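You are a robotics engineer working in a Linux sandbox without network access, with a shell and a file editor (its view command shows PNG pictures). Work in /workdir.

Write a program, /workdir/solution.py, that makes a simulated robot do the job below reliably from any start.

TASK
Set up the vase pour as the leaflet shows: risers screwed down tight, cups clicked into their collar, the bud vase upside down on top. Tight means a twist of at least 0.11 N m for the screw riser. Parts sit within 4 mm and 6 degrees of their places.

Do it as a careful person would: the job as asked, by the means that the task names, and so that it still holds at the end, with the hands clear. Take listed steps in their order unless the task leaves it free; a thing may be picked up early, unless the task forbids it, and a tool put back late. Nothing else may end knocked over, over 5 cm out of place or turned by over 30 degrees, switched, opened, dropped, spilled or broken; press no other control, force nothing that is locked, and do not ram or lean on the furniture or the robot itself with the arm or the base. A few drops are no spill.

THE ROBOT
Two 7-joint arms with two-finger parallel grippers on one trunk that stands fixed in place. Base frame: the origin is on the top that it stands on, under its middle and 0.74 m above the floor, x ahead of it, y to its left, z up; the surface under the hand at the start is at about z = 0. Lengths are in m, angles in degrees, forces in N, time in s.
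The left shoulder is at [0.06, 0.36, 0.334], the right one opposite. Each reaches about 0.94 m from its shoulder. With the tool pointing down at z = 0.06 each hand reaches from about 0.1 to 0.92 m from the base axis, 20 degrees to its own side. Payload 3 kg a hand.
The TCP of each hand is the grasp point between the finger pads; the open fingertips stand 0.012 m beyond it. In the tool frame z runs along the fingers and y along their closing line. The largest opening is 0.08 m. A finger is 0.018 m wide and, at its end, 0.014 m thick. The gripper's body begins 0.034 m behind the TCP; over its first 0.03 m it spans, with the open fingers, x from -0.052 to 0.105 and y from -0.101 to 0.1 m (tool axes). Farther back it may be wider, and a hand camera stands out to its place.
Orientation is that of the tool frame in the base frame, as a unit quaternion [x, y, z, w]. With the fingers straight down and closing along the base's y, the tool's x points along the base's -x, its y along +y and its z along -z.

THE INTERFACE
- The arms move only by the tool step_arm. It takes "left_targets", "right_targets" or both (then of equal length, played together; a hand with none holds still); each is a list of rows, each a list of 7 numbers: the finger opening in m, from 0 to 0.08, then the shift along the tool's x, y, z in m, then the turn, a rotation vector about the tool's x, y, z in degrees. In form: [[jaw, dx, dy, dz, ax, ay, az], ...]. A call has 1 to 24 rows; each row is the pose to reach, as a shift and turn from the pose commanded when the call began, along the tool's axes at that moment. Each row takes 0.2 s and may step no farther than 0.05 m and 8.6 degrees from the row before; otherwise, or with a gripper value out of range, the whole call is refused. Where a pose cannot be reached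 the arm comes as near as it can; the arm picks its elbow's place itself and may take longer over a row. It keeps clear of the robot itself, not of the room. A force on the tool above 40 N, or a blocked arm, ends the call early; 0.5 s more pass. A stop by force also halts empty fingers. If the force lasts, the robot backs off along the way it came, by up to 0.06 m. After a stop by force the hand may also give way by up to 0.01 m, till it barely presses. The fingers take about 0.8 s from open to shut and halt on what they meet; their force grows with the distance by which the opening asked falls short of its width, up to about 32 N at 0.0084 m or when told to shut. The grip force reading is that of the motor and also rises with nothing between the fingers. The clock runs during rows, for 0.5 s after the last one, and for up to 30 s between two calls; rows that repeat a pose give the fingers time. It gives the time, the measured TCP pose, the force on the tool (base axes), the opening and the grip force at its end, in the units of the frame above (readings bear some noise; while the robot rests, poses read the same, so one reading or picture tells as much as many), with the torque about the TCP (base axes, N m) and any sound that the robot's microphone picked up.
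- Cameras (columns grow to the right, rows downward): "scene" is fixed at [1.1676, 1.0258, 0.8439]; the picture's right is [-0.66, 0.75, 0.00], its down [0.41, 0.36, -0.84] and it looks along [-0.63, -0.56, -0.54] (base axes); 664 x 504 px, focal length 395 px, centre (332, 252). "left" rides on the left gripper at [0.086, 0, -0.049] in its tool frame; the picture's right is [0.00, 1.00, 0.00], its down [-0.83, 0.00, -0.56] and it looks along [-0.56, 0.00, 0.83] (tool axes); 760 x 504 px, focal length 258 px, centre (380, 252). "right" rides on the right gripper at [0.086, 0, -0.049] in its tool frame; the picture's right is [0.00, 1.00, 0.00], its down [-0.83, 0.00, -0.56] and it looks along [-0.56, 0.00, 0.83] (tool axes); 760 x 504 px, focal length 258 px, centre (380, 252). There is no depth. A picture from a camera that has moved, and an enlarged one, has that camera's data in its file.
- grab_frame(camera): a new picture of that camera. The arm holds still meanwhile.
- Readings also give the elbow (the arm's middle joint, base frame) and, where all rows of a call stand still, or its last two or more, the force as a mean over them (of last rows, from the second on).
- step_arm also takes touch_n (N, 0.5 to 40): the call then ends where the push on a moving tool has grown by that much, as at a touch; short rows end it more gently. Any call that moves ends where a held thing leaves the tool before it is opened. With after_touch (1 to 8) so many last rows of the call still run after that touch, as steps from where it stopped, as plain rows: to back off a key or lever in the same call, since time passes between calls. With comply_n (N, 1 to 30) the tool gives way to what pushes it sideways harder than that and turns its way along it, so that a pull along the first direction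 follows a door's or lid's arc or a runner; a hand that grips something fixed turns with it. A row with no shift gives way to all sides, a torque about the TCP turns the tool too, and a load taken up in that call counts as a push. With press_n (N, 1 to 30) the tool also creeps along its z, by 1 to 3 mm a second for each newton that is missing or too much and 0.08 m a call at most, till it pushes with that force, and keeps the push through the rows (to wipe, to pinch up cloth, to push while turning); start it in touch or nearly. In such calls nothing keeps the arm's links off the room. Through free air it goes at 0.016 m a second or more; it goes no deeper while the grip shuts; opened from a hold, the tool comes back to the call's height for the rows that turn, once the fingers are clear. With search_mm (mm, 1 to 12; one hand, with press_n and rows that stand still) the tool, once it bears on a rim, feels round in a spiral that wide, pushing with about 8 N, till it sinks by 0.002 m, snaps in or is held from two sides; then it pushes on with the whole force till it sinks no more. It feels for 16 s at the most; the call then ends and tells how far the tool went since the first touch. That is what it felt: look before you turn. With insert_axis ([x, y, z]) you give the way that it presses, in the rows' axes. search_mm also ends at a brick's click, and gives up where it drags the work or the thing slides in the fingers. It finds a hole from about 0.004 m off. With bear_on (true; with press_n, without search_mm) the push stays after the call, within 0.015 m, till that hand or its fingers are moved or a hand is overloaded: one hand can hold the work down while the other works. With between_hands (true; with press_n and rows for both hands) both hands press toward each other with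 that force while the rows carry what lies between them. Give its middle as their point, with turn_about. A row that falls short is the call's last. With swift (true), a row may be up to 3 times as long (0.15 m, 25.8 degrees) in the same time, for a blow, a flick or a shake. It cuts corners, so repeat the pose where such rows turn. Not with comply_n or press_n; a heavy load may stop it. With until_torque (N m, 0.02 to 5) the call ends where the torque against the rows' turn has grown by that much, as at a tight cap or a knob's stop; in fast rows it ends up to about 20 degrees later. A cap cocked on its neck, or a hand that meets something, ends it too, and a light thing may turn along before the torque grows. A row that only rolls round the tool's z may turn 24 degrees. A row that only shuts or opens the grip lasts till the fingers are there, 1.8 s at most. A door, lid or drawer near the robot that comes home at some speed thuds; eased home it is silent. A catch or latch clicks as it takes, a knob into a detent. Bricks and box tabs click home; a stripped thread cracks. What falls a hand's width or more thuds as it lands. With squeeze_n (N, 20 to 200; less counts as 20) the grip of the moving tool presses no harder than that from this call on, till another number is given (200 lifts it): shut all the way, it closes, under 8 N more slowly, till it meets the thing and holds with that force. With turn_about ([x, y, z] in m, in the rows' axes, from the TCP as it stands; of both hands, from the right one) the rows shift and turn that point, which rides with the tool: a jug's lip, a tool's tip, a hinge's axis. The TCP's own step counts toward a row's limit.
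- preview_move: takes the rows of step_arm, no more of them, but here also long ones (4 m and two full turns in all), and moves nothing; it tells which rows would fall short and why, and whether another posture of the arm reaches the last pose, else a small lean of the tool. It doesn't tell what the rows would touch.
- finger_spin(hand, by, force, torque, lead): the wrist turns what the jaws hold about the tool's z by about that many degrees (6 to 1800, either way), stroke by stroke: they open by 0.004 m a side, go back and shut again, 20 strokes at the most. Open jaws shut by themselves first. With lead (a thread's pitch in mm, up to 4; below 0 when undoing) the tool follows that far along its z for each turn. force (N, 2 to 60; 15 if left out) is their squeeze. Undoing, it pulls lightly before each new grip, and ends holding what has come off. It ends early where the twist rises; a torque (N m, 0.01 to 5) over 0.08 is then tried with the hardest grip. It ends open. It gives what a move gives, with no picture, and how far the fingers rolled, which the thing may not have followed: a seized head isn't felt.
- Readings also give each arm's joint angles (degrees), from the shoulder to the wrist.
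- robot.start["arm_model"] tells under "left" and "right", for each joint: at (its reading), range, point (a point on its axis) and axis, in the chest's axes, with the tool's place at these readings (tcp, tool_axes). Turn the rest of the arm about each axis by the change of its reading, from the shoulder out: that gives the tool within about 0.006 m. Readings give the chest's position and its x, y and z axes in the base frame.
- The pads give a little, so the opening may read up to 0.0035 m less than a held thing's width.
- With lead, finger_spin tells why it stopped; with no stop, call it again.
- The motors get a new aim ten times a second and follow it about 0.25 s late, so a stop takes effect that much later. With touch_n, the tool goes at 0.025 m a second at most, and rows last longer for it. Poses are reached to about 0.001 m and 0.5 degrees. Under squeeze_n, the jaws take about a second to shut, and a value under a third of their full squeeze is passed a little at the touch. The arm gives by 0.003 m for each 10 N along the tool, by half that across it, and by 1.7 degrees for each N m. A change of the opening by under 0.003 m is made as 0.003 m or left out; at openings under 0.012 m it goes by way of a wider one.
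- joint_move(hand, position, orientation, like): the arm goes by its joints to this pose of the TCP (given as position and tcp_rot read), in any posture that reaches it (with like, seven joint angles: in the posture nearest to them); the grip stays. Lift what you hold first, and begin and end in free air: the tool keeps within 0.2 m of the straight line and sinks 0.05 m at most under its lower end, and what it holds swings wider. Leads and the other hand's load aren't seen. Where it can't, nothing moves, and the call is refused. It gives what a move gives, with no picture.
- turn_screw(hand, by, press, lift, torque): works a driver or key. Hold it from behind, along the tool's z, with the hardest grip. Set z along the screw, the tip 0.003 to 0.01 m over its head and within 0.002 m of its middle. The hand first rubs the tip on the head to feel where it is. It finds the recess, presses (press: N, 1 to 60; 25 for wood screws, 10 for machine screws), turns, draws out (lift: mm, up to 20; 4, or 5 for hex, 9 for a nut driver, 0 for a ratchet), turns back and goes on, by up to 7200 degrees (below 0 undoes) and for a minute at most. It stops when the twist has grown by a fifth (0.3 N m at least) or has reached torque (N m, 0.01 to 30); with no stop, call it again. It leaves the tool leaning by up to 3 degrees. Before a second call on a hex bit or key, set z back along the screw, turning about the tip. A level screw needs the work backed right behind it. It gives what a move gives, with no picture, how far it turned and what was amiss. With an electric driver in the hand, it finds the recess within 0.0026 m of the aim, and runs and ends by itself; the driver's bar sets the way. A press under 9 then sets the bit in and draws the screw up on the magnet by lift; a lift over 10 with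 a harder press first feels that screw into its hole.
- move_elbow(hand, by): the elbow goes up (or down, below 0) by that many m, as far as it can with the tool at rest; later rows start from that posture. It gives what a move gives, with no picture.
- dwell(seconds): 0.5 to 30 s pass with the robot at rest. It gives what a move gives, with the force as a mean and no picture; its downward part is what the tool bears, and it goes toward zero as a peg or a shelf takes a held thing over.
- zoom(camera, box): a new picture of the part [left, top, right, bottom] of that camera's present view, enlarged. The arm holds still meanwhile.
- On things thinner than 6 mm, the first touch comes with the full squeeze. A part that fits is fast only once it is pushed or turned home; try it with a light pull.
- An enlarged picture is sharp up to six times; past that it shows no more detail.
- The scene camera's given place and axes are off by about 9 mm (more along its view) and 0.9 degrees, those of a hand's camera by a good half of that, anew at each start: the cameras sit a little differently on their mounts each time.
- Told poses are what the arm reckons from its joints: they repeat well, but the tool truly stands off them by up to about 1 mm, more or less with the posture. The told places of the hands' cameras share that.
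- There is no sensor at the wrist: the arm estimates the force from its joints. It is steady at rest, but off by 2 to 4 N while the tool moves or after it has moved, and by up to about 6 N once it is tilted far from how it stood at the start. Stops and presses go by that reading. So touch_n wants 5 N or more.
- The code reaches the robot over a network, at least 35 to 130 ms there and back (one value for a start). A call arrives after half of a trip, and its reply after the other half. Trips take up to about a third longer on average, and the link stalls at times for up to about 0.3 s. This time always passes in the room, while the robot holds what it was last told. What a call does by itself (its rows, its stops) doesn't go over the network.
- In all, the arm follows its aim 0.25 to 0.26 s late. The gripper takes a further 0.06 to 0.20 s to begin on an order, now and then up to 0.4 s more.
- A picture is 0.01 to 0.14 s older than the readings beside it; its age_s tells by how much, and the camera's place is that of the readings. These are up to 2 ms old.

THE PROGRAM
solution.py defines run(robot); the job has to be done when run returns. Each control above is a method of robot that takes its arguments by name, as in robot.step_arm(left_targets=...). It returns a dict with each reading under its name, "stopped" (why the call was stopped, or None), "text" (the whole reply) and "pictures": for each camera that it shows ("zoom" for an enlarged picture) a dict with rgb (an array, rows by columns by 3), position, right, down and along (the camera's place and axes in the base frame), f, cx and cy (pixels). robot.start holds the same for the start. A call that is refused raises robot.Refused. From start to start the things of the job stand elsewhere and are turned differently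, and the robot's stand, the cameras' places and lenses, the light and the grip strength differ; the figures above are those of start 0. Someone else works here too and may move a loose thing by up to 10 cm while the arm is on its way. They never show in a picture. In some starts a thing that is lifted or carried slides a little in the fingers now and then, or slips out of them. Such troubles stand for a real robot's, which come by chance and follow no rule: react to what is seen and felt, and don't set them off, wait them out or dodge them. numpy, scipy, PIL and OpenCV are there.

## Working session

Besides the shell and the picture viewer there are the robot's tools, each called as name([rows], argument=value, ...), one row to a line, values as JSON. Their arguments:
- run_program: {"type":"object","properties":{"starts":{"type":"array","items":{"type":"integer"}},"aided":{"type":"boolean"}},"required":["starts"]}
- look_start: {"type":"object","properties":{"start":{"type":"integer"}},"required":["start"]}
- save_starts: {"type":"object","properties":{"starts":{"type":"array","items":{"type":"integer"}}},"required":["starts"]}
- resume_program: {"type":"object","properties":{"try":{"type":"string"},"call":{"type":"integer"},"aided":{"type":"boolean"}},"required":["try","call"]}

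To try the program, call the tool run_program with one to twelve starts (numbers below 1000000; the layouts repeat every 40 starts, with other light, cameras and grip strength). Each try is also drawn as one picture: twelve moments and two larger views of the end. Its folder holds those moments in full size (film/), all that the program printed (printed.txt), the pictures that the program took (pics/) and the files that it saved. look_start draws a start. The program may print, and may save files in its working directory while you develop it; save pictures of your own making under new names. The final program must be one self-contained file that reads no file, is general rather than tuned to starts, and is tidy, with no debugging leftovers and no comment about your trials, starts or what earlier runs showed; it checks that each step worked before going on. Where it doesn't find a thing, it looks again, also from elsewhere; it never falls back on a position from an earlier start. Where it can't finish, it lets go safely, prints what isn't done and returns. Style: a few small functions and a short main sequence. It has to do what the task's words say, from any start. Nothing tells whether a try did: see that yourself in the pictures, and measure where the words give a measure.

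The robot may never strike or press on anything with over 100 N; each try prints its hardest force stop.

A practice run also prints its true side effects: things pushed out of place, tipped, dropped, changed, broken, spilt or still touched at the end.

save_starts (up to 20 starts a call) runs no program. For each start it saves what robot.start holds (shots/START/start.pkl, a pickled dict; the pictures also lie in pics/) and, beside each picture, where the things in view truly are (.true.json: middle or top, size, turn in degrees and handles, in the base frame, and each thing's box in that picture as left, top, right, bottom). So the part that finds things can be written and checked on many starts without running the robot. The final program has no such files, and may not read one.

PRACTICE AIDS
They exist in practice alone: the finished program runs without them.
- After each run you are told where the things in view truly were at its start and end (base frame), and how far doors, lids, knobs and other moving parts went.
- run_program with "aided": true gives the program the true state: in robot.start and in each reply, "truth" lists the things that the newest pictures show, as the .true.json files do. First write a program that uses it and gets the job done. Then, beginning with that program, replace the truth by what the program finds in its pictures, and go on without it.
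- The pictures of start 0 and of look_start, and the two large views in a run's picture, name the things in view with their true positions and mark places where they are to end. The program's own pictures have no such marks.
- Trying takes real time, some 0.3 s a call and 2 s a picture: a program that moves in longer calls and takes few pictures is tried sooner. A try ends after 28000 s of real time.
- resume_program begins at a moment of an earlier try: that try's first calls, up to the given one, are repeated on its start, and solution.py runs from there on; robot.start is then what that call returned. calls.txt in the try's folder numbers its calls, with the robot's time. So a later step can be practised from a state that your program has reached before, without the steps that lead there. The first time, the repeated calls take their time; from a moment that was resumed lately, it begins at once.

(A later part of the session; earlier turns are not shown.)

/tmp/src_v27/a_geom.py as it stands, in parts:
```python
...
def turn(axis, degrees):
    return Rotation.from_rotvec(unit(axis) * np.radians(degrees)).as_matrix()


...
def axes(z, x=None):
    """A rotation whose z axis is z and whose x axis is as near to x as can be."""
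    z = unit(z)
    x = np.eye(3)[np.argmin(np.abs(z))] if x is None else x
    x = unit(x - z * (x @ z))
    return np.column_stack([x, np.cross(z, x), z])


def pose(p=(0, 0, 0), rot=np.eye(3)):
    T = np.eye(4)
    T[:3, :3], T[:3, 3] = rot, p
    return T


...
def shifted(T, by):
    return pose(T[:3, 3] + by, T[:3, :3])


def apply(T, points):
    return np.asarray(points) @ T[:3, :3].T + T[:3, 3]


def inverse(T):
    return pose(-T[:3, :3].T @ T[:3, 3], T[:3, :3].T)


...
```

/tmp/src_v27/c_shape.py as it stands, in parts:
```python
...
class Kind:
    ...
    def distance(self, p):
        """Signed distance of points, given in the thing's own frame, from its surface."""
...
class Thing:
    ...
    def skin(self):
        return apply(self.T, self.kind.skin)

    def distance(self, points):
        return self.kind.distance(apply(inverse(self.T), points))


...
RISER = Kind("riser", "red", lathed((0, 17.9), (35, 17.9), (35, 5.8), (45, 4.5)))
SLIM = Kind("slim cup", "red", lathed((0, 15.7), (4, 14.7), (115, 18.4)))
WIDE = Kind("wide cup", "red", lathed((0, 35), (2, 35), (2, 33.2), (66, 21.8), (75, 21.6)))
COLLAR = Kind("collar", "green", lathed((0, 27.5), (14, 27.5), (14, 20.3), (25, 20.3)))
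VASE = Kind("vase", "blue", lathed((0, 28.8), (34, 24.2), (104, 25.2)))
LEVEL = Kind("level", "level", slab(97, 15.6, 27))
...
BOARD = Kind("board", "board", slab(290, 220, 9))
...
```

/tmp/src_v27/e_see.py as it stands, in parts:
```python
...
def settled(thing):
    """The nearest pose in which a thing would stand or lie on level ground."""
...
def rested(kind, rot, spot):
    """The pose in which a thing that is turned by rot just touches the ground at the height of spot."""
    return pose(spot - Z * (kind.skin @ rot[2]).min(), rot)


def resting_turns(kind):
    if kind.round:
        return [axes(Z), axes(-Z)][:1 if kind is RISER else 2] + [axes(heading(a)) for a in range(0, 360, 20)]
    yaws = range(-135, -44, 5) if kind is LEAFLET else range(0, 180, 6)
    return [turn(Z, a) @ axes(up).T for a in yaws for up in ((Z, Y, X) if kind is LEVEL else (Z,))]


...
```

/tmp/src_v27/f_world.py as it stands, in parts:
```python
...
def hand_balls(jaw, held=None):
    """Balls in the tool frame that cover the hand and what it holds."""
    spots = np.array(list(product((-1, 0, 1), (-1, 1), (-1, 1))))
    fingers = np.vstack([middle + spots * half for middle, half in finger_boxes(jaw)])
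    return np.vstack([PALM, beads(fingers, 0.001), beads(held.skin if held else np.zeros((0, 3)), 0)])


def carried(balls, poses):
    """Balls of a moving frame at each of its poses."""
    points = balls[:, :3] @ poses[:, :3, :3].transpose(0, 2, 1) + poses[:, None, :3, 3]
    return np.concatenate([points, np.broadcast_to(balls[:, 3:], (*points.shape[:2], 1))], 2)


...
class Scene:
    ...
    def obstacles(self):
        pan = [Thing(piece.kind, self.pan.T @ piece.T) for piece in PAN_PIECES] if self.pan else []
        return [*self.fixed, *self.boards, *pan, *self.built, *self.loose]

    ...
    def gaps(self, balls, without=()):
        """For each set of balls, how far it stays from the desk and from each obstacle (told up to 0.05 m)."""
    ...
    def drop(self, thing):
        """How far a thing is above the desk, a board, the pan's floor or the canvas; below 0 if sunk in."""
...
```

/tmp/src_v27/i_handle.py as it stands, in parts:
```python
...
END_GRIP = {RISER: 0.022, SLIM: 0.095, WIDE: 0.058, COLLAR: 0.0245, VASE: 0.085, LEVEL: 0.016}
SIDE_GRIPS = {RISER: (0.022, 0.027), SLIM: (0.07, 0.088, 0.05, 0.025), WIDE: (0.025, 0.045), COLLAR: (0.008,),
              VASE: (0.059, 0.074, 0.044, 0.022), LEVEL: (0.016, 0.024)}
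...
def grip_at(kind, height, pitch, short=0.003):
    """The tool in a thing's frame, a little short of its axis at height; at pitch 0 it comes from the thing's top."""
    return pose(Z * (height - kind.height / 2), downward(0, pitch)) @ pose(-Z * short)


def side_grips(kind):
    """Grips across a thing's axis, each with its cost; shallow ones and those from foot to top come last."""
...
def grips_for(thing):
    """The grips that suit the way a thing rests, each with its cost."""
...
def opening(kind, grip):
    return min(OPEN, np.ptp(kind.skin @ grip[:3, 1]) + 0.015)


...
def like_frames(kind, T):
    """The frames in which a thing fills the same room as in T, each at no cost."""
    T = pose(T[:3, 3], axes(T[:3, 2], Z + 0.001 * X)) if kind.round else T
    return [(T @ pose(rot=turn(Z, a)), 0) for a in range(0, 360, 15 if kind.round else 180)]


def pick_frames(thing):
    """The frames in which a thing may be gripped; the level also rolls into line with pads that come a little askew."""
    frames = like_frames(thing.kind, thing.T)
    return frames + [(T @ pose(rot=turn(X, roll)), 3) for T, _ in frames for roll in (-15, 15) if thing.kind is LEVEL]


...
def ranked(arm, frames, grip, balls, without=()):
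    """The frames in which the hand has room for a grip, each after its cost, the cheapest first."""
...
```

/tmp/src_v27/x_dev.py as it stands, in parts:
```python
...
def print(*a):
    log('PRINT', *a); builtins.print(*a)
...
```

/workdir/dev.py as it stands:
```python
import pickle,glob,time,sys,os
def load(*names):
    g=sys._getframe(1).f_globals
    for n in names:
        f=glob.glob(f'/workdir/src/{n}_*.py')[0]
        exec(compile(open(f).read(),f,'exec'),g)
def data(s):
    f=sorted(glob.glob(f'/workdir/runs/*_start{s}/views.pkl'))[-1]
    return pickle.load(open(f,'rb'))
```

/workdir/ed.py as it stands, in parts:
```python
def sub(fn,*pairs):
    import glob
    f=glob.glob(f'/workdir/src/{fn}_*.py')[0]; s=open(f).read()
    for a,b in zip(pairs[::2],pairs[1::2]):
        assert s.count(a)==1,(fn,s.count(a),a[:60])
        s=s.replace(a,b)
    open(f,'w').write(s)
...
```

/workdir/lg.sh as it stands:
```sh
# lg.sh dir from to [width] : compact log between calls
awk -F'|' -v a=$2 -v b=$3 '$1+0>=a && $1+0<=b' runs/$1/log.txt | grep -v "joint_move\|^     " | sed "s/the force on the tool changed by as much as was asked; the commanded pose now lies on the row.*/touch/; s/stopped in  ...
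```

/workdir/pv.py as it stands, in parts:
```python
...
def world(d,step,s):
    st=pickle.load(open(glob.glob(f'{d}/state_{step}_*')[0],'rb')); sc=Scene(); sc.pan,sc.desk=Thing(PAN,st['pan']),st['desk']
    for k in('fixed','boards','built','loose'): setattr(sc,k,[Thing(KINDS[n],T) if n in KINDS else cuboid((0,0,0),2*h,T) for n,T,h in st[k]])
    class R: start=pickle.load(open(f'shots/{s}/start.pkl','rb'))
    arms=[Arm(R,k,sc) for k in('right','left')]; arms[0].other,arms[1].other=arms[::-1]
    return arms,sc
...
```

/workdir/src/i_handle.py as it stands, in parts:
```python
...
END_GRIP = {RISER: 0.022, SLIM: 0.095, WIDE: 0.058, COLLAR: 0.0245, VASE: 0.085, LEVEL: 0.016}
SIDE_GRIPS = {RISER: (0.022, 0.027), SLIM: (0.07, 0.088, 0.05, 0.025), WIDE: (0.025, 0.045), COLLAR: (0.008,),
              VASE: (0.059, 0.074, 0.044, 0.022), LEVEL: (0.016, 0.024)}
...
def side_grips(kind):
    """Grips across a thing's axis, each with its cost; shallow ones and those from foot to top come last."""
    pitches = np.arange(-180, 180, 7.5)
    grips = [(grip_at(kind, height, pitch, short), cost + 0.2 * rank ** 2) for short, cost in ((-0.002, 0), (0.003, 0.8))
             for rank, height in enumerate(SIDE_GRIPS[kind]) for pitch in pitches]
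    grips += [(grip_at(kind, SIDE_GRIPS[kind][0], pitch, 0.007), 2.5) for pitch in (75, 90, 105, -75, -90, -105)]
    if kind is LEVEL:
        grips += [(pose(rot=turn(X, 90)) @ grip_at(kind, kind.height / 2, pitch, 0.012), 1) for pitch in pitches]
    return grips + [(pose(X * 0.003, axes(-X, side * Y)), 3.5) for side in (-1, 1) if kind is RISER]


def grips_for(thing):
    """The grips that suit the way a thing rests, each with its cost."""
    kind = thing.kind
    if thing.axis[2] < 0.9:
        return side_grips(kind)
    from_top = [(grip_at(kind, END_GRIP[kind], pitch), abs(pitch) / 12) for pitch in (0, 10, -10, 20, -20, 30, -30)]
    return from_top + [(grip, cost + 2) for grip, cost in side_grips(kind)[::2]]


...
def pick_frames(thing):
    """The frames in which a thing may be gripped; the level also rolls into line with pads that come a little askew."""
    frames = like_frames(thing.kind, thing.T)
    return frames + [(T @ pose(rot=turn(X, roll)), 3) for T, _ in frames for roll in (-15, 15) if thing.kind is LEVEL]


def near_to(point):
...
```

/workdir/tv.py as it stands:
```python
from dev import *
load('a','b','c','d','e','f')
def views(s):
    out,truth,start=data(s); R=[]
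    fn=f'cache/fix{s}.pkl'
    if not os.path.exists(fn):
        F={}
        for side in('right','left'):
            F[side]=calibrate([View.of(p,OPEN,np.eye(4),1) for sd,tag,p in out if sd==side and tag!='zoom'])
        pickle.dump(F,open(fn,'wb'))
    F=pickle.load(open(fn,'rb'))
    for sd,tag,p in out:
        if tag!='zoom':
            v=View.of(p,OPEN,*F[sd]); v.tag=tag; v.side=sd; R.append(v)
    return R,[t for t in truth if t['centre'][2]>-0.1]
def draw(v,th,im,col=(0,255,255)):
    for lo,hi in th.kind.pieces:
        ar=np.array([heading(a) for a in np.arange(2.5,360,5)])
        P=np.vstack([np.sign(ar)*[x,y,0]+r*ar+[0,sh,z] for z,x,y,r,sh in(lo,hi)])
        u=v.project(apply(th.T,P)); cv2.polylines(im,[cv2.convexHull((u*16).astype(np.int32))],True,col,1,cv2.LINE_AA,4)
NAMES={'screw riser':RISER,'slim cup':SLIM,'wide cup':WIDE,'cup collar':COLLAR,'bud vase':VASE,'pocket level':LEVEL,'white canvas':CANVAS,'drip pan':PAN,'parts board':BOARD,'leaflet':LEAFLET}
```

```bash
cd /workdir; bash lg.sh 027_start10 400 600 220
```

```text
400|1306 refit collar [500.1 23.7 142.3] tilt 0.0 yaw -167.9 | err [0.1 0.7 0.3] tilt 0 yaw 69.0 sup 0.90 moved [0.3 0.7 -1.2]
400|1306 === STEP 9 slim cup cpu 66
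404|1311 refit collar [499.9 23.6 142.4] tilt 0.0 yaw -171.5 | err [-0.1 0.6 0.4] tilt 0 yaw 69.0 sup 0.91 moved [-0.2 -0.1 0.1]
407|1316    jmove  r [406.3 -78.2 180.7] w80.0 F[1.1, -1.0, -1.1]  OFF POSTURE [ 39.  -3.   0. 149.  -1.  31.  16.] vs [28.5, -3.4, 10.8, 149.2, -0.1, 31.2, 14.6]
408|1316 refit slim cup [463.6 -173.9 25.8] tilt 79.6 yaw -52.0 | err [0.6 1.1 -0.2] tilt 79 yaw 37.0 sup 0.86 moved [0.3 -0.3 0.3]
408|1316 plan right slim cup tool tilt 12 cam z 0.21 pitch 67 at [481.8 -197.2 29.4]
409|1322 s  r [406.9 -78.2 181.0] w52.1 F[1.1, -1.1, -1.0]  
412|1326 s {'touch_n': 8} r [481.6 -196.2 30.0] w52.1 F[-0.7, -2.1, -0.8]  
413|1329 s {'squeeze_n': 20} r [481.4 -196.0 30.1] w33.8 F[-1.4, -1.5, -1.1]  
415|1330 s  r [481.0 -196.1 60.7] w33.8 F[0.0, -0.5, -1.3]  
416|1330 hold slim cup d 0.0 [0.0 0.0 0.0] rot 0 TRUE slide [-0.1 0.4 -0.4] off [-1.3 -0.7 0.8] tilt 80
417|1333 s  r [481.2 -196.9 111.3] w26.0 F[-1.5, -1.6, -1.5] ['STOP 5: the held thing left the tool; the commanded pose is now the measured one'] 
417|1333 PRINT Setback: the right hand was held up
417|1333 === STEP 9 slim cup cpu 72
418|1334 s  r [480.5 -196.2 141.5] w0.0 F[-0.9, -0.7, -0.9]  
418|1334 PRINT Setback: the slim cup is no longer in the fingers
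418|1334 === STEP 9 slim cup cpu 72
419|1336 s  r [480.5 -196.2 141.4] w80.0 F[-1.0, -0.8, -0.8]  
436|1356 pan pan [498.6 22.1 10.0] tilt 0.0 yaw -15.2 | err [0.6 1.1 -0.0] tilt 0 yaw -15.0
436|1356 refit vase [389.6 350.4 62.6] tilt 180.0 yaw -36.6 | err [0.6 -0.6 1.6] tilt 0 yaw -120.0 sup 0.60 moved [0.7 -0.3 0.3]
436|1356 refit canvas [500.3 22.4 56.1] tilt 0.0 yaw 164.7 | err [0.3 1.4 -0.9] tilt 0 yaw 165.0 sup 0.68 moved [0.3 1.0 0.3]
436|1356 refit level [422.4 43.7 79.5] tilt 0.0 yaw 74.9 | err [0.4 0.7 0.5] tilt 0 yaw -105.0 sup 0.74 moved [0.6 1.0 -1.5]
436|1356 refit wide cup [500.3 24.4 101.5] tilt 0.0 yaw 128.9 | err [0.3 1.4 -0.5] tilt 0 yaw -102.0 sup 0.50 moved [0.4 2.5 -1.2]
436|1356 refit collar [500.1 23.6 142.5] tilt 0.0 yaw -159.7 | err [0.1 0.6 0.5] tilt 0 yaw 69.0 sup 0.88 moved [0.1 1.1 0.1]
436|1356 survey 
441|1362 refit collar [499.8 23.7 142.4] tilt 0.0 yaw 97.4 | err [-0.2 0.7 0.4] tilt 0 yaw 69.0 sup 0.92 moved [-0.1 1.2 0.0]
445|1366 refit slim cup [467.0 -196.0 25.8] tilt 88.6 yaw -69.4 | err [1.0 1.0 -0.2] tilt 89 yaw 22.0 sup 0.91 moved [-5.6 15.5 -1.0]
445|1366 plan right slim cup tool tilt 14 cam z -0.24 pitch 75 at [477.6 -224.1 24.7]
446|1371 s  r [520.8 -101.6 154.9] w51.4 F[-1.4, -1.6, 0.4]  
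449|1378 s {'touch_n': 8} r [477.5 -223.8 25.0] w51.4 F[0.5, -1.4, -0.4]  
450|1380 s {'squeeze_n': 20} r [477.5 -223.9 25.0] w33.8 F[0.6, -1.3, -0.1]  
452|1382 s  r [477.6 -223.8 54.6] w33.8 F[-1.2, -0.8, -0.5]  
453|1382 hold slim cup d 0.0 [0.0 0.0 0.0] rot 0 TRUE slide [-0.7 -0.2 0.8] off [0.1 1.0 0.8] tilt 88
454|1386 s  r [477.4 -223.5 230.1] w26.7 F[1.5, -0.6, -0.1] ['heard: thud', 'STOP 15: the held thing left the tool; the commanded pose is now the measured one'] 
454|1386 PRINT Setback: the right hand was held up
454|1386 === STEP 9 slim cup cpu 78
455|1388 s  r [476.7 -223.6 259.9] w0.0 F[1.4, -0.1, 0.0]  
455|1388 PRINT Setback: the slim cup is no longer in the fingers
455|1388 === STEP 9 slim cup cpu 78
456|1389 s  r [476.8 -223.6 260.0] w80.0 F[1.2, -0.1, 0.0]  
465|1402 pan pan [499.0 22.1 10.0] tilt 0.0 yaw -15.1 | err [1.0 1.1 -0.0] tilt 0 yaw -15.0
465|1402 refit vase [390.4 350.2 62.2] tilt 180.0 yaw -18.1 | err [1.4 -0.8 1.2] tilt 0 yaw -120.0 sup 0.63 moved [0.8 -0.2 -0.4]
465|1402 refit canvas [499.6 22.2 56.5] tilt 0.0 yaw 164.6 | err [-0.4 1.2 -0.5] tilt 0 yaw 165.0 sup 0.71 moved [-0.4 0.7 0.7]
465|1402 refit level [422.5 44.8 78.0] tilt 0.0 yaw 75.0 | err [0.5 1.8 -1.0] tilt 0 yaw -105.0 sup 0.86 moved [0.2 3.2 -3.0]
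465|1402 refit wide cup [500.3 23.9 102.2] tilt 0.0 yaw -82.8 | err [0.3 0.9 0.2] tilt 0 yaw -102.0 sup 0.50 moved [0.0 2.9 -0.5]
465|1402 refit collar [500.2 23.9 142.2] tilt 0.0 yaw -40.0 | err [0.2 0.9 0.2] tilt 0 yaw 69.0 sup 0.92 moved [-0.1 1.1 -0.2]
465|1402 survey 
471|1412 refit collar [499.6 23.9 142.6] tilt 0.0 yaw 174.2 | err [-0.4 0.9 0.6] tilt 0 yaw 69.0 sup 0.84 moved [-0.6 1.1 0.2]
475|1417 refit slim cup [572.4 -135.5 17.3] tilt 88.6 yaw -24.3 | err [0.4 1.5 0.3] tilt 89 yaw 61.0 sup 0.66 moved [0.7 0.6 -2.0]
475|1417 PRINT Setback: no room to handle the slim cup
475|1417 === STEP 9 slim cup cpu 81
479|1422 refit slim cup [572.4 -135.5 16.9] tilt 88.6 yaw -24.5 | err [0.4 1.5 -0.1] tilt 89 yaw 61.0 sup 0.71 moved [0.0 0.1 -0.2]
479|1422 PRINT Setback: nothing can be moved out of the way
479|1422 === STEP 9 slim cup cpu 82
495|1443 pan pan [498.7 22.2 10.0] tilt 0.0 yaw -15.1 | err [0.7 1.2 -0.0] tilt 0 yaw -15.0
495|1443 refit vase [389.6 350.6 63.2] tilt 180.0 yaw 8.7 | err [0.6 -0.4 2.2] tilt 0 yaw -120.0 sup 0.65 moved [-0.8 0.3 1.0]
495|1443 refit slim cup [571.8 -136.2 18.5] tilt 88.6 yaw -24.5 | err [-0.2 0.8 1.5] tilt 89 yaw 61.0 sup 0.58 moved [-0.6 -0.7 1.5]
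495|1443 refit canvas [500.7 22.2 56.2] tilt 0.0 yaw 164.7 | err [0.7 1.2 -0.8] tilt 0 yaw 165.0 sup 0.71 moved [1.0 0.8 0.4]
495|1443 refit level [422.4 44.1 79.1] tilt 0.0 yaw 74.7 | err [0.4 1.1 0.1] tilt 0 yaw -105.0 sup 0.79 moved [0.1 3.6 -1.9]
495|1443 refit wide cup [500.3 24.3 101.5] tilt 0.0 yaw -142.0 | err [0.3 1.3 -0.5] tilt 0 yaw -102.0 sup 0.53 moved [-0.1 4.3 -1.2]
495|1443 refit collar [500.2 23.2 143.0] tilt 0.0 yaw -125.6 | err [0.2 0.2 1.0] tilt 0 yaw 69.0 sup 0.81 moved [0.4 0.3 0.4]
495|1443 survey 
499|1449 refit collar [499.8 23.5 142.7] tilt 0.0 yaw -170.7 | err [-0.2 0.5 0.7] tilt 0 yaw 69.0 sup 0.90 moved [0.0 0.7 0.1]
503|1454 refit slim cup [572.4 -135.7 17.0] tilt 88.6 yaw -24.3 | err [0.4 1.3 -0.0] tilt 89 yaw 61.0 sup 0.81 moved [0.6 0.5 -1.5]
503|1454 PRINT Setback: no room to handle the slim cup
503|1454 === STEP 9 slim cup cpu 85
507|1461 refit slim cup [572.3 -135.7 17.5] tilt 88.6 yaw -24.4 | err [0.3 1.3 0.5] tilt 89 yaw 61.0 sup 0.64 moved [-0.2 0.0 0.5]
507|1461 PRINT Setback: nothing can be moved out of the way
507|1461 === STEP 9 slim cup cpu 87
524|1481 pan pan [498.3 22.3 10.0] tilt 0.0 yaw -15.2 | err [0.3 1.3 -0.0] tilt 0 yaw -15.0
524|1481 refit vase [389.4 350.3 62.2] tilt 180.0 yaw -60.7 | err [0.4 -0.7 1.2] tilt 0 yaw -120.0 sup 0.63 moved [-0.2 -0.2 -1.0]
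524|1481 refit slim cup [571.7 -135.7 18.7] tilt 88.6 yaw -24.7 | err [-0.3 1.3 1.7] tilt 89 yaw 61.0 sup 0.53 moved [-0.6 -0.1 1.6]
524|1481 refit canvas [500.0 22.5 56.0] tilt 0.0 yaw 164.7 | err [0.0 1.5 -1.0] tilt 0 yaw 165.0 sup 0.66 moved [0.4 1.0 0.2]
524|1481 refit level [422.1 43.9 79.8] tilt 0.0 yaw 74.9 | err [0.1 0.9 0.8] tilt 0 yaw -105.0 sup 0.74 moved [-0.1 4.1 -1.2]
524|1481 refit wide cup [499.8 24.6 101.7] tilt 0.0 yaw 114.4 | err [-0.2 1.6 -0.3] tilt 0 yaw -102.0 sup 0.49 moved [-0.5 5.2 -1.0]
524|1481 refit collar [499.8 23.8 142.5] tilt 0.0 yaw -127.7 | err [-0.2 0.8 0.5] tilt 0 yaw 69.0 sup 0.86 moved [0.2 0.9 -0.1]
524|1481 survey 
529|1489 refit collar [499.9 23.8 142.1] tilt 0.0 yaw 65.9 | err [-0.1 0.8 0.1] tilt 0 yaw 69.0 sup 0.93 moved [0.2 0.8 -0.6]
533|1494 refit slim cup [572.5 -135.4 17.0] tilt 88.6 yaw -24.7 | err [0.5 1.6 0.0] tilt 89 yaw 61.0 sup 0.70 moved [0.8 0.3 -1.6]
533|1494 PRINT Setback: no room to handle the slim cup
535|1501 PRINT Not done: slim cup, vase
535|1501 END cpu 90
```

View /workdir/runs/027_start10/film.png

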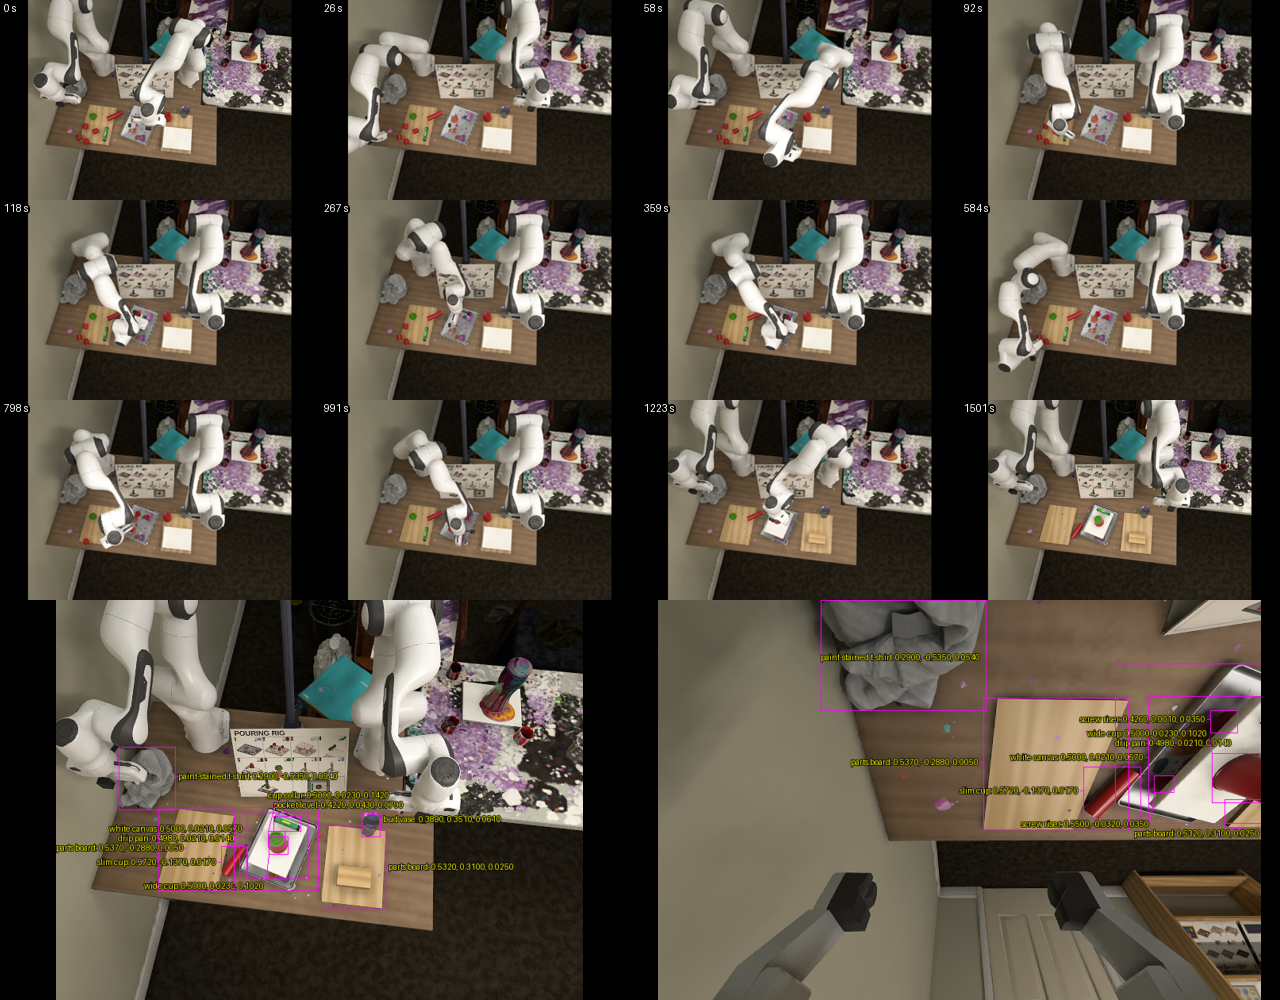

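```bash
cd /workdir; cat t44.py; cat src/c_shape.py; grep -h "left the tool" runs/02[3-7]*/log.txt | wc -l; grep -c "hold " runs/02[3-7]*/log.txt
```

```text
from pv import *
arms,sc=world('runs/025_start6',5,6); lv=[t for t in sc.loose if t.kind is LEVEL][0]; T0=lv.T.copy()
sc.loose=[t for t in sc.loose if t.kind is not SLIM]
for dz,dy in ((0,0),(0,0.02),(-0.009,0.0),(-0.009,0.03)):
    lv.T=pose((T0[0,3],T0[1,3]+dy,0.0225+dz),axes(Z,T0[:3,0])); b=sc.boards
    if dz: sc.boards=[]
    try:
        t=time.time(); g,f,q=plan_pick(arms[0],lv,like_frames(LEVEL,place_of(sc,LEVEL)),0); T=f@g; print(dz,dy,'tcp',T[:3,3].round(3),'tilt %.0f roll %.0f'%(angle(T[:3,2],-Z),angle(f[:3,2],Z)),'t %.1f'%(time.time()-t))
    except Blocked as e: print(dz,dy,e)
    sc.boards=b


# ---------------------------------------------------------------- shapes

CORNERS = np.array([[x, y, z] for x in (-1, 1) for y in (-1, 1) for z in (-1, 1)], float)


def lathed(*profile):
    """The sections of a round thing, from (height, radius) pairs in mm."""
    return np.array([[z, 0, 0, r, 0] for z, r in profile]) / 1000


def slab(length, width, height, radius=0, top=None, lean=0):
    """The sections of a boxy thing, in mm; top is its length and width up there, lean the top's shift along y."""
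    return np.array([[z, x / 2 - radius, y / 2 - radius, radius, shift]
                     for z, (x, y), shift in ((0, (length, width), 0), (height, top or (length, width), lean))]) / 1000


class Kind:
    """A shape as a stack of tapering pieces along z, with its origin at half height."""

    def __init__(self, name, paint, sections):
        self.name, self.paint, self.height, self.round = name, paint, sections[-1, 0], not sections[0, 1]
        sections = sections - [self.height / 2, 0, 0, 0, 0]
        self.pieces = [(low, high) for low, high in zip(sections, sections[1:]) if high[0] > low[0]]
        around = np.array([heading(a) for a in np.arange(11.25, 360, 22.5)])
        square = np.clip(around * 1.7, -1, 1)
        self.skin = np.vstack([square * [x, y, 0] + r * around + [0, shift, z] for low, high in self.pieces
                               for z, x, y, r, shift in np.linspace(low, high, 2 + int((high[0] - low[0]) / 0.02))])
        self.reach = np.linalg.norm(self.skin, axis=1).max()
        self.half = np.abs(sections[:, [1, 2, 0]]).max(0) + sections[:, 3].max() * (X + Y)

    def distance(self, p):
        """Signed distance of points, given in the thing's own frame, from its surface."""
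        best = np.inf
        for low, high in self.pieces:
            share = np.clip((p[..., 2] - low[0]) / (high[0] - low[0]), 0, 1)
            x, y, r, shift = (low[k] + share * (high[k] - low[k]) if high[k] != low[k] else low[k] for k in (1, 2, 3, 4))
            side = corner_distance(np.abs(p[..., 0]) - x, np.abs(p[..., 1] - shift) - y) - r
            best = np.minimum(best, corner_distance(side, np.maximum(low[0] - p[..., 2], p[..., 2] - high[0])))
        return best


def corner_distance(a, b):
    return np.sqrt(np.maximum(a, 0) ** 2 + np.maximum(b, 0) ** 2) + np.minimum(np.maximum(a, b), 0)


@dataclass(eq=False)
class Thing:
    kind: Kind
    T: np.ndarray

    @property
    def middle(self):
        return self.T[:3, 3]

    @property
    def axis(self):
        return self.T[:3, 2]

    @property
    def skin(self):
        return apply(self.T, self.kind.skin)

    def distance(self, points):
        return self.kind.distance(apply(inverse(self.T), points))


def cuboid(middle, size, frame=np.eye(4)):
    """A plain obstacle, given in m."""
    return Thing(Kind("obstacle", None, slab(*np.multiply(size, 1000))), frame @ pose(middle))


def post(foot, radius, height, frame=np.eye(4)):
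    kind = Kind("obstacle", None, lathed((0, radius * 1000), (height * 1000, radius * 1000)))
    return Thing(kind, frame @ pose(foot + Z * height / 2))


# Each part is described the way up in which it is built in.
RISER = Kind("riser", "red", lathed((0, 17.9), (35, 17.9), (35, 5.8), (45, 4.5)))
SLIM = Kind("slim cup", "red", lathed((0, 15.7), (4, 14.7), (115, 18.4)))
WIDE = Kind("wide cup", "red", lathed((0, 35), (2, 35), (2, 33.2), (66, 21.8), (75, 21.6)))
COLLAR = Kind("collar", "green", lathed((0, 27.5), (14, 27.5), (14, 20.3), (25, 20.3)))
VASE = Kind("vase", "blue", lathed((0, 28.8), (34, 24.2), (104, 25.2)))
LEVEL = Kind("level", "level", slab(97, 15.6, 27))
CANVAS = Kind("canvas", "white", slab(150, 100, 17, top=(202, 151.5)))  # Only its top face shows white.
PAN = Kind("pan", "grey", slab(234, 179, 20, 17, top=(273, 218)))
BOARD = Kind("board", "board", slab(290, 220, 9))
LEAFLET = Kind("leaflet", "grey", slab(423, 193, 265, top=(423, 10), lean=-52))
STUDS = np.array([[x, y, 0] for x in (-0.0635, 0.0635) for y in (-0.038, 0.038)])
STUD_TIP, FINGERTIP = 0.028, 0.012


def finger_boxes(jaw):
    """Middles and half sizes of the boxes that hold the fingers, in the tool frame."""
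    links = [(0.007, 0.003, 0.007, 0.009), (0.012, -0.012, 0.007, 0.007), (0.017, -0.022, 0.008, 0.006),
             (0.019, -0.034, 0.009, 0.008)]
    return [(np.array([0, side * (jaw / 2 + y), z]), np.array([0.0095, dy, dz]))
            for side in (-1, 1) for y, z, dy, dz in links]
12
runs/023_start1/log.txt:10
runs/023_start2/log.txt:22
runs/023_start7/log.txt:22
runs/023_start9/log.txt:20
runs/024_start1/log.txt:0
runs/024_start11/log.txt:0
runs/024_start9/log.txt:2
runs/025_start0/log.txt:23
runs/025_start3/log.txt:30
runs/025_start4/log.txt:23
runs/025_start6/log.txt:22
runs/026_start0/log.txt:0
runs/027_start10/log.txt:16
runs/027_start11/log.txt:24
runs/027_start13/log.txt:29
runs/027_start15/log.txt:40
runs/027_start6/log.txt:25
runs/027_start8/log.txt:27
```

```bash
cd /workdir; python3 t31.py runs/027_start10 474 475 2>&1 | tail -3; cat t31.py
```

```text
from pv import *
d=sys.argv[1]; g=grabs(d); st=state(d); ims=[]
for n in sys.argv[2:]:
    c=max(k for k in g if k<=int(n)); ims.append(np.array(Image.open(g[c]).convert('RGB')))
while len(ims)%2: ims.append(ims[0]*0)
Image.fromarray(np.vstack([np.hstack(ims[i:i+2]) for i in range(0,len(ims),2)])).save('m.png')
```

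View /workdir/m.png

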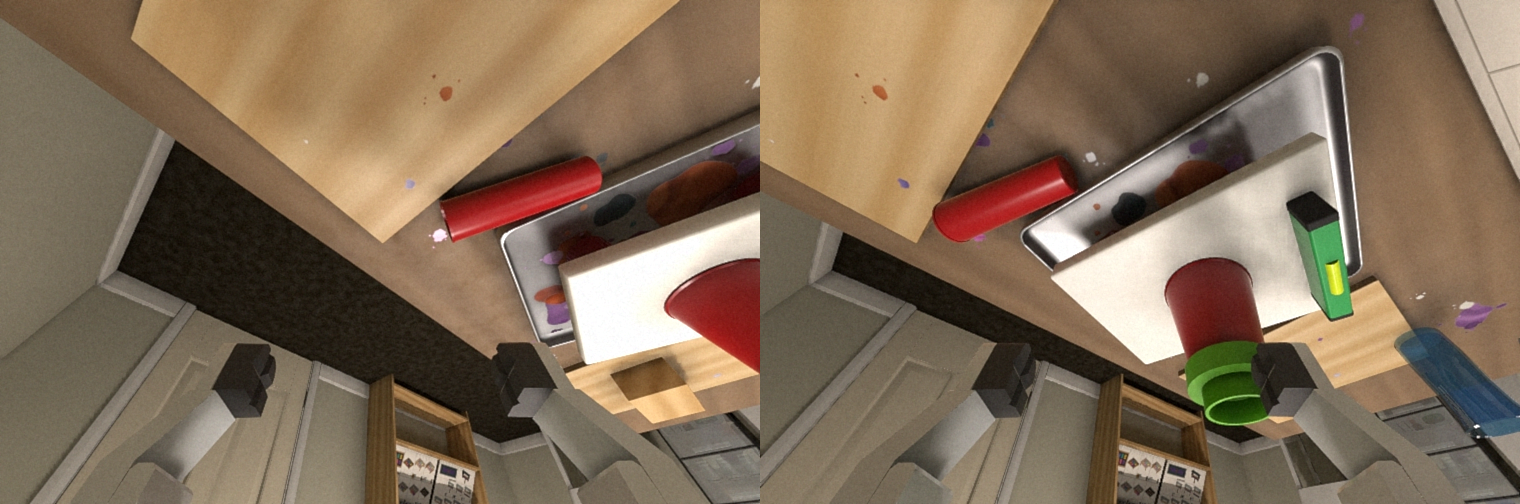

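```bash
cd /workdir; for f in runs/02[3-7]*/log.txt; do grep -B6 "left the tool" $f | grep "plan \|hold \|left the tool" | cut -c1-150 | sed "s|^|${f:5:11} |"; done
```

```text
023_start2/ 303|1133    step_arm  r [577.5 212.2 82.8] w41.0 F[0.6, -1.9, 0.3] l [675.4 422.9 86.8] w39.6 F[0.5, 3.6, -0.6] ['stopped in row 7 (right hand): the h
023_start7/ 417|1336    step_arm  r [568.3 257.3 34.7] w40.0 F[-1.1, -2.1, -2.9] l [701.8 448.1 38.3] w40.3 F[0.3, 4.2, 1.1] ['stopped in row 1 (right hand): the 
023_start9/ 418|1380    step_arm  r [587.5 194.1 81.9] w37.8 F[-0.7, -1.2, 0.0] l [669.3 414.5 86.4] w40.0 F[0.5, 3.1, 0.3] ['stopped in row 8 (left hand): the he
025_start0/ 324|1199 plan right level tool tilt 0 cam z 0.00 pitch 0 at [599.9 -212.3 28.0]
025_start0/ 331|1210    step_arm  r [600.2 -211.7 57.6] w0.0 F[-0.1, 0.5, -0.7] ['stopped in row 3 (right hand): the held thing left the tool; the commanded pose 
025_start0/ 485|1441 hold slim cup d 0.0 [0.0 0.0 0.0] rot 0 TRUE slide [-0.2 -0.0 -0.2] off [0.1 -0.0 0.4] tilt 89
025_start0/ 486|1444    step_arm  r [511.7 -226.8 129.2] w27.4 F[0.6, -1.8, -1.2] ['stopped in row 7 (right hand): the held thing left the tool; the commanded pos
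025_start3/ 203|642 hold riser d 0.0 [0.0 0.0 0.0] rot 0 TRUE slide [-0.4 0.7 0.3] off [0.7 0.6 1.6] tilt 90
025_start3/ 204|645    step_arm  r [630.0 -263.2 61.0] w0.0 F[1.9, -0.8, 1.1] ['stopped in row 8 (right hand): the held thing left the tool; the commanded pose is
025_start4/ 464|1390 hold collar d 0.0 [0.0 0.0 0.0] rot 0 TRUE slide [0.1 -0.3 0.0] off [-0.8 0.2 -0.9] tilt 0
025_start4/ 465|1393    step_arm  r [671.1 -129.8 121.7] w23.7 F[-0.1, -1.2, -0.2] ['stopped in row 5 (right hand): the held thing left the tool; the commanded po
027_start10 416|1330 hold slim cup d 0.0 [0.0 0.0 0.0] rot 0 TRUE slide [-0.1 0.4 -0.4] off [-1.3 -0.7 0.8] tilt 80
027_start10 417|1333    step_arm  r [481.2 -196.9 111.3] w26.0 F[-1.5, -1.6, -1.5] ['stopped in row 5 (right hand): the held thing left the tool; the commanded po
027_start10 453|1382 hold slim cup d 0.0 [0.0 0.0 0.0] rot 0 TRUE slide [-0.7 -0.2 0.8] off [0.1 1.0 0.8] tilt 88
027_start10 454|1386    step_arm  r [477.4 -223.5 230.1] w26.7 F[1.5, -0.6, -0.1] ['heard: thud', 'stopped in row 15 (right hand): the held thing left the tool; t
027_start15 221|504 hold riser d 0.0 [0.0 0.0 0.0] rot 0 TRUE slide [0.0 0.4 0.8] off [0.9 0.4 0.6] tilt 0
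027_start15 224|513    step_arm  r [522.8 -115.0 110.3] w0.0 F[1.1, -1.9, 0.9] ['stopped in row 4 (right hand): the held thing left the tool; the commanded pose i
027_start15 317|809 hold riser d 0.0 [0.0 0.0 0.0] rot 0 TRUE slide [-0.4 -0.2 -0.1] off [-0.0 -0.4 -0.6] tilt 0
027_start15 319|813    step_arm  r [680.4 -306.1 110.3] w0.0 F[0.3, -1.3, -0.2] ['stopped in row 4 (right hand): the held thing left the tool; the commanded pose 
027_start15 636|1666 plan left wide cup tool tilt 0 cam z -0.00 pitch 0 at [509.7 200.1 70.0]
027_start15 643|1676 hold wide cup d 0.0 [0.0 0.0 0.0] rot 0 TRUE slide [-0.4 0.3 0.8] off [-0.2 -0.1 -0.1] tilt 0
027_start15 644|1680    step_arm  l [509.5 200.6 160.3] w40.1 F[-0.8, 0.7, -0.7] ['heard: thud', 'stopped in row 5 (left hand): the held thing left the tool; the 
```

```bash
cd /workdir; cat > t45.py <<'E'
from pv import *
arms,sc=world('runs/027_start10','s_call524'[:1],10) if 0 else world('runs/027_start10',8,10)
sl=[t for t in sc.loose if t.kind is SLIM][0]
a=np.radians(88.6); ax=turn(Z,-24.4)@np.array([np.sin(a),0,np.cos(a)])
sl.T=pose((0.5723,-0.1357,0.0171),axes(ax,Z))
obs=sc.obstacles(); names=['desk']+[o.kind.name+str(i) for i,o in enumerate(obs)]
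for short in (0.003,0.007,0.010):
  for h in (0.025,0.05,0.07,0.088,0.1):
    best=[]
    for pitch in (75,90,105,-75,-90,-105):
      g=grip_at(SLIM,h,pitch,short)
      for a in range(0,360,5):
        T=sl.T@pose(rot=turn(Z,a))@g
        if T[2,2]>-0.7: continue
        for extra in (0.015,0.008):
          b=hand_balls(np.ptp(SLIM.skin@g[:3,1])+extra)
          gp=sc.gaps(carried(b,T[None]),[sl])[0]; n=[x for x,o in zip(names,[None]+obs) if o is not sl]
          best.append((gp.min(),pitch,round(np.degrees(np.arcsin(T[2,1]))),extra,n[gp.argmin()]))
    print(short,h,[('%.1f'%(b[0]*1000),*b[1:]) for e in (0.015,0.008) for b in [max(x for x in best if x[3]==e)]])
E
python3 t45.py
```

```text
0.003 0.025 [('-6.9', -90, 20, 0.015, 'desk'), ('-5.8', 90, -20, 0.008, 'obstacle11')]
0.003 0.05 [('-4.9', -75, 15, 0.015, 'desk'), ('-3.7', 90, -15, 0.008, 'obstacle11')]
0.003 0.07 [('-2.7', -90, 15, 0.015, 'desk'), ('-3.2', 90, -15, 0.008, 'obstacle10')]
0.003 0.088 [('1.8', -90, -5, 0.015, 'obstacle10'), ('1.2', -90, -5, 0.008, 'obstacle10')]
0.003 0.1 [('1.5', 90, 5, 0.015, 'board6'), ('1.8', -90, -10, 0.008, 'desk')]
0.007 0.025 [('-3.1', 90, -15, 0.015, 'obstacle11'), ('-2.1', 90, -20, 0.008, 'obstacle11')]
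0.007 0.05 [('-2.5', 90, -15, 0.015, 'obstacle11'), ('-1.3', -90, 20, 0.008, 'desk')]
0.007 0.07 [('-0.9', 75, -15, 0.015, 'board6'), ('0.7', 90, -15, 0.008, 'obstacle10')]
0.007 0.088 [('1.8', -90, 0, 0.015, 'obstacle10'), ('1.2', -90, 0, 0.008, 'obstacle10')]
0.007 0.1 [('5.5', 90, 5, 0.015, 'board6'), ('5.7', -90, -10, 0.008, 'desk')]
0.01 0.025 [('-0.2', 90, -15, 0.015, 'obstacle11'), ('0.7', 90, -20, 0.008, 'obstacle11')]
0.01 0.05 [('0.4', 90, -15, 0.015, 'obstacle11'), ('1.5', 90, -20, 0.008, 'obstacle11')]
0.01 0.07 [('-1.0', -75, 20, 0.015, 'desk'), ('1.3', 90, -20, 0.008, 'board6')]
0.01 0.088 [('2.4', -105, 0, 0.015, 'obstacle11'), ('2.0', -105, 0, 0.008, 'obstacle10')]
0.01 0.1 [('8.5', 90, 5, 0.015, 'board6'), ('8.7', -90, -10, 0.008, 'desk')]
```

```bash
cd /workdir; cat > t46.py <<'E'
# share of resting poses near the pan in which a part cannot be picked
from pv import *
import dev
rng=np.random.default_rng(int(sys.argv[1]) if len(sys.argv)>1 else 0)
arms,sc=world('runs/027_start10',8,10); sc.loose=[]; built=list(sc.built)
def pickable(th):
    fr=pick_frames(th)
    return any(ranked(arms[0],fr,g,hand_balls(opening(th.kind,g)),[th]) for g,c in grips_for(th))
for kind,nb in ((SLIM,8),(LEVEL,5),(COLLAR,7),(WIDE,6),(VASE,8),(RISER,2)):
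    sc.built=built[:nb]; res=[]; t0=time.time()
    while len(res)<30:
        R=resting_turns(kind); rot=R[rng.integers(len(R))] if kind is not COLLAR or rng.random()<.3 else R[rng.integers(2)]
        spot=apply(sc.pan.T,np.array([rng.uniform(-.2,.2),rng.uniform(-.2,-.1),0]))*(X+Y)
        th=Thing(kind,rested(kind,rot,spot)); th.T=settled(th); th.T=shifted(th.T,-Z*sc.drop(th))
        others=[o for o in sc.obstacles() if o.kind is not BOARD]
        gap=min(o.distance(th.skin).min() for o in others)
        if not 0<gap<0.015 or abs(th.T[2,3]-th.T[2,3])>0: continue
        sc.loose=[th]; res.append(pickable(th)); 
        if not res[-1] and '-v' in sys.argv: print('   ',apply(inverse(sc.pan.T),th.middle).round(3),'axis',(sc.pan.T[:3,:3].T@th.axis).round(2),'x',(sc.pan.T[:3,:3].T@th.T[:3,0]).round(2),'gap %.3f'%gap)
        sc.loose=[]
    print(kind.name,'pickable %.2f'%np.mean(res),'t %.0f'%(time.time()-t0),flush=True)
E
python3 t46.py 0 -v
```

```text
    [ 0.116 -0.144  0.008] axis [-0.82 -0.58  0.02] x [0.02 0.01 1.  ] gap 0.002
    [-0.108 -0.13   0.007] axis [-1.    0.08  0.02] x [ 0.02 -0.    1.  ] gap 0.002
    [-0.102 -0.127  0.007] axis [ 1.   -0.08  0.02] x [-0.02  0.    1.  ] gap 0.000
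slim cup pickable 0.90 t 5
    [ 0.141 -0.135 -0.002] axis [ 0.63 -0.78  0.  ] x [0.78 0.63 0.  ] gap 0.009
    [-0.104 -0.173 -0.002] axis [ 0.97 -0.26  0.  ] x [0.26 0.97 0.  ] gap 0.010
    [-0.065 -0.124  0.003] axis [0. 0. 1.] x [-1.   -0.06  0.  ] gap 0.004
    [-0.026 -0.14  -0.002] axis [ 0.26 -0.97  0.  ] x [0.97 0.26 0.  ] gap 0.005
    [ 0.188 -0.133 -0.002] axis [0.05 1.   0.  ] x [-1.    0.05  0.  ] gap 0.009
level pickable 0.83 t 2
collar pickable 1.00 t 1
wide cup pickable 1.00 t 2
vase pickable 1.00 t 3
    [-0.137 -0.161  0.008] axis [-0.26 -0.97  0.  ] x [0. 0. 1.] gap 0.008
    [-0.117 -0.136  0.008] axis [-0.71  0.7   0.  ] x [ 0. -0.  1.] gap 0.005
riser pickable 0.93 t 4
```

```bash
cd /workdir; cat ed.py; python3 - <<'E'
from ed import *
sub('i','SLIM: (0.07, 0.088, 0.05, 0.025), WIDE','SLIM: (0.07, 0.088, 0.05, 0.102, 0.025), WIDE',
'''    grips += [(grip_at(kind, SIDE_GRIPS[kind][0], pitch, 0.007), 2.5) for pitch in (75, 90, 105, -75, -90, -105)]
''','''    grips += [(grip_at(kind, height, pitch, 0.008), 2.5 + 0.2 * rank ** 2)
              for rank, height in enumerate(SIDE_GRIPS[kind]) for pitch in (75, 90, 105, -75, -90, -105)]
''',
'''    kind = thing.kind
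    if thing.axis[2] < 0.9:
        return side_grips(kind)
    from_top = [(grip_at(kind, END_GRIP[kind], pitch), abs(pitch) / 12) for pitch in (0, 10, -10, 20, -20, 30, -30)]
    return from_top + [(grip, cost + 2) for grip, cost in side_grips(kind)[::2]]
''','''    kind, grips = thing.kind, side_grips(thing.kind)
    if thing.axis[2] > 0.9:
        from_top = [(grip_at(kind, END_GRIP[kind], pitch), abs(pitch) / 12) for pitch in (0, 10, -10, 20, -20, 30, -30)]
        grips = from_top + [(grip, cost + 2) for grip, cost in grips[::2]]
    return grips + [(pose(X * along) @ grip, cost + 4) for grip, cost in grips for along in (-0.032, 0.032) if kind is LEVEL]
''',
'''    """The frames in which a thing may be gripped; the level also rolls into line with pads that come a little askew."""
    frames = like_frames(thing.kind, thing.T)
    return frames + [(T @ pose(rot=turn(X, roll)), 3) for T, _ in frames for roll in (-15, 15) if thing.kind is LEVEL]
''','''    """The frames in which a thing may be gripped; the level also rolls into line with pads that come a little askew."""
    frames = like_frames(thing.kind, thing.T)
    axis, rolls, cost = (X, (-15, 15), 3) if thing.kind is LEVEL else (Z, (-5, 5), 0.5)
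    return frames + [(T @ pose(rot=turn(axis, roll)), cost) for T, _ in frames for roll in rolls if abs(axis @ T[2, :3]) < 0.7]
''')
E
python3 t46.py 0 -v
```

```text
def sub(fn,*pairs):
    import glob
    f=glob.glob(f'/workdir/src/{fn}_*.py')[0]; s=open(f).read()
    for a,b in zip(pairs[::2],pairs[1::2]):
        assert s.count(a)==1,(fn,s.count(a),a[:60])
        s=s.replace(a,b)
    open(f,'w').write(s)
def cut(fn,start,end,new):
    import glob
    f=glob.glob(f'/workdir/src/{fn}_*.py')[0]; s=open(f).read()
    assert s.count(start)==1,(fn,s.count(start),start)
    a=s.index(start); b=s.index(end,a+1) if end else len(s)
    open(f,'w').write(s[:a]+new+s[b:])
    [-0.102 -0.127  0.007] axis [ 1.   -0.08  0.02] x [-0.02  0.    1.  ] gap 0.000
slim cup pickable 0.97 t 10
    [ 0.141 -0.135 -0.002] axis [ 0.63 -0.78  0.  ] x [0.78 0.63 0.  ] gap 0.009
    [-0.065 -0.124  0.003] axis [0. 0. 1.] x [-1.   -0.06  0.  ] gap 0.004
    [-0.026 -0.14  -0.002] axis [ 0.26 -0.97  0.  ] x [0.97 0.26 0.  ] gap 0.005
    [ 0.188 -0.133 -0.002] axis [0.05 1.   0.  ] x [-1.    0.05  0.  ] gap 0.009
level pickable 0.87 t 4
collar pickable 1.00 t 2
wide cup pickable 1.00 t 2
vase pickable 1.00 t 3
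    [-0.117 -0.136  0.008] axis [-0.71  0.7   0.  ] x [ 0. -0.  1.] gap 0.005
riser pickable 0.97 t 5
```

```bash
cd /workdir; python3 - <<'E'
from ed import *
sub('i','''        grips += [(pose(rot=turn(X, 90)) @ grip_at(kind, kind.height / 2, pitch, 0.012), 1) for pitch in pitches]
''','''        grips += [(pose(rot=turn(X, 90)) @ grip_at(kind, kind.height / 2, pitch, short), cost)
                  for short, cost in ((0.012, 1), (0.0145, 4)) for pitch in pitches]
''')
E
python3 t46.py 0 -v | grep -B4 level; for s in 6 8 11 13 15; do echo "== $s"; grep "PRINT" runs/027_start$s/log.txt | cut -c1-100; done
```

```text
    [-0.102 -0.127  0.007] axis [ 1.   -0.08  0.02] x [-0.02  0.    1.  ] gap 0.000
slim cup pickable 0.97 t 8
    [-0.065 -0.124  0.003] axis [0. 0. 1.] x [-1.   -0.06  0.  ] gap 0.004
level pickable 0.97 t 3
== 6
181|786 PRINT Setback: no room to handle the riser
308|1138 PRINT Setback: no room to handle the level
474|1402 PRINT Setback: the collar has moved
536|1501 PRINT Setback: the fingertips did not meet the slim cup
== 8
407|1316 PRINT Setback: the canvas has moved
== 11
227|873 PRINT Setback: no room to handle the riser
== 13
229|1044 PRINT Setback: no room to carry the canvas
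319|1213 PRINT Setback: the canvas has moved
399|1344 PRINT Setback: the canvas has moved
537|1573 PRINT Setback: the collar has moved
== 15
92|313 PRINT Setback: no room to handle the riser
126|364 PRINT Setback: the riser has moved
154|401 PRINT Setback: no room to handle the riser
224|513 PRINT Setback: the riser is no longer in the fingers
319|813 PRINT Setback: the riser is no longer in the fingers
384|1080 PRINT Setback: no room to handle the riser
555|1538 PRINT Setback: the canvas has moved
601|1612 PRINT Setback: the canvas has moved
644|1680 PRINT Setback: the left hand was held up
645|1682 PRINT Setback: the wide cup is no longer in the fingers
675|1728 PRINT Setback: the canvas has moved
```

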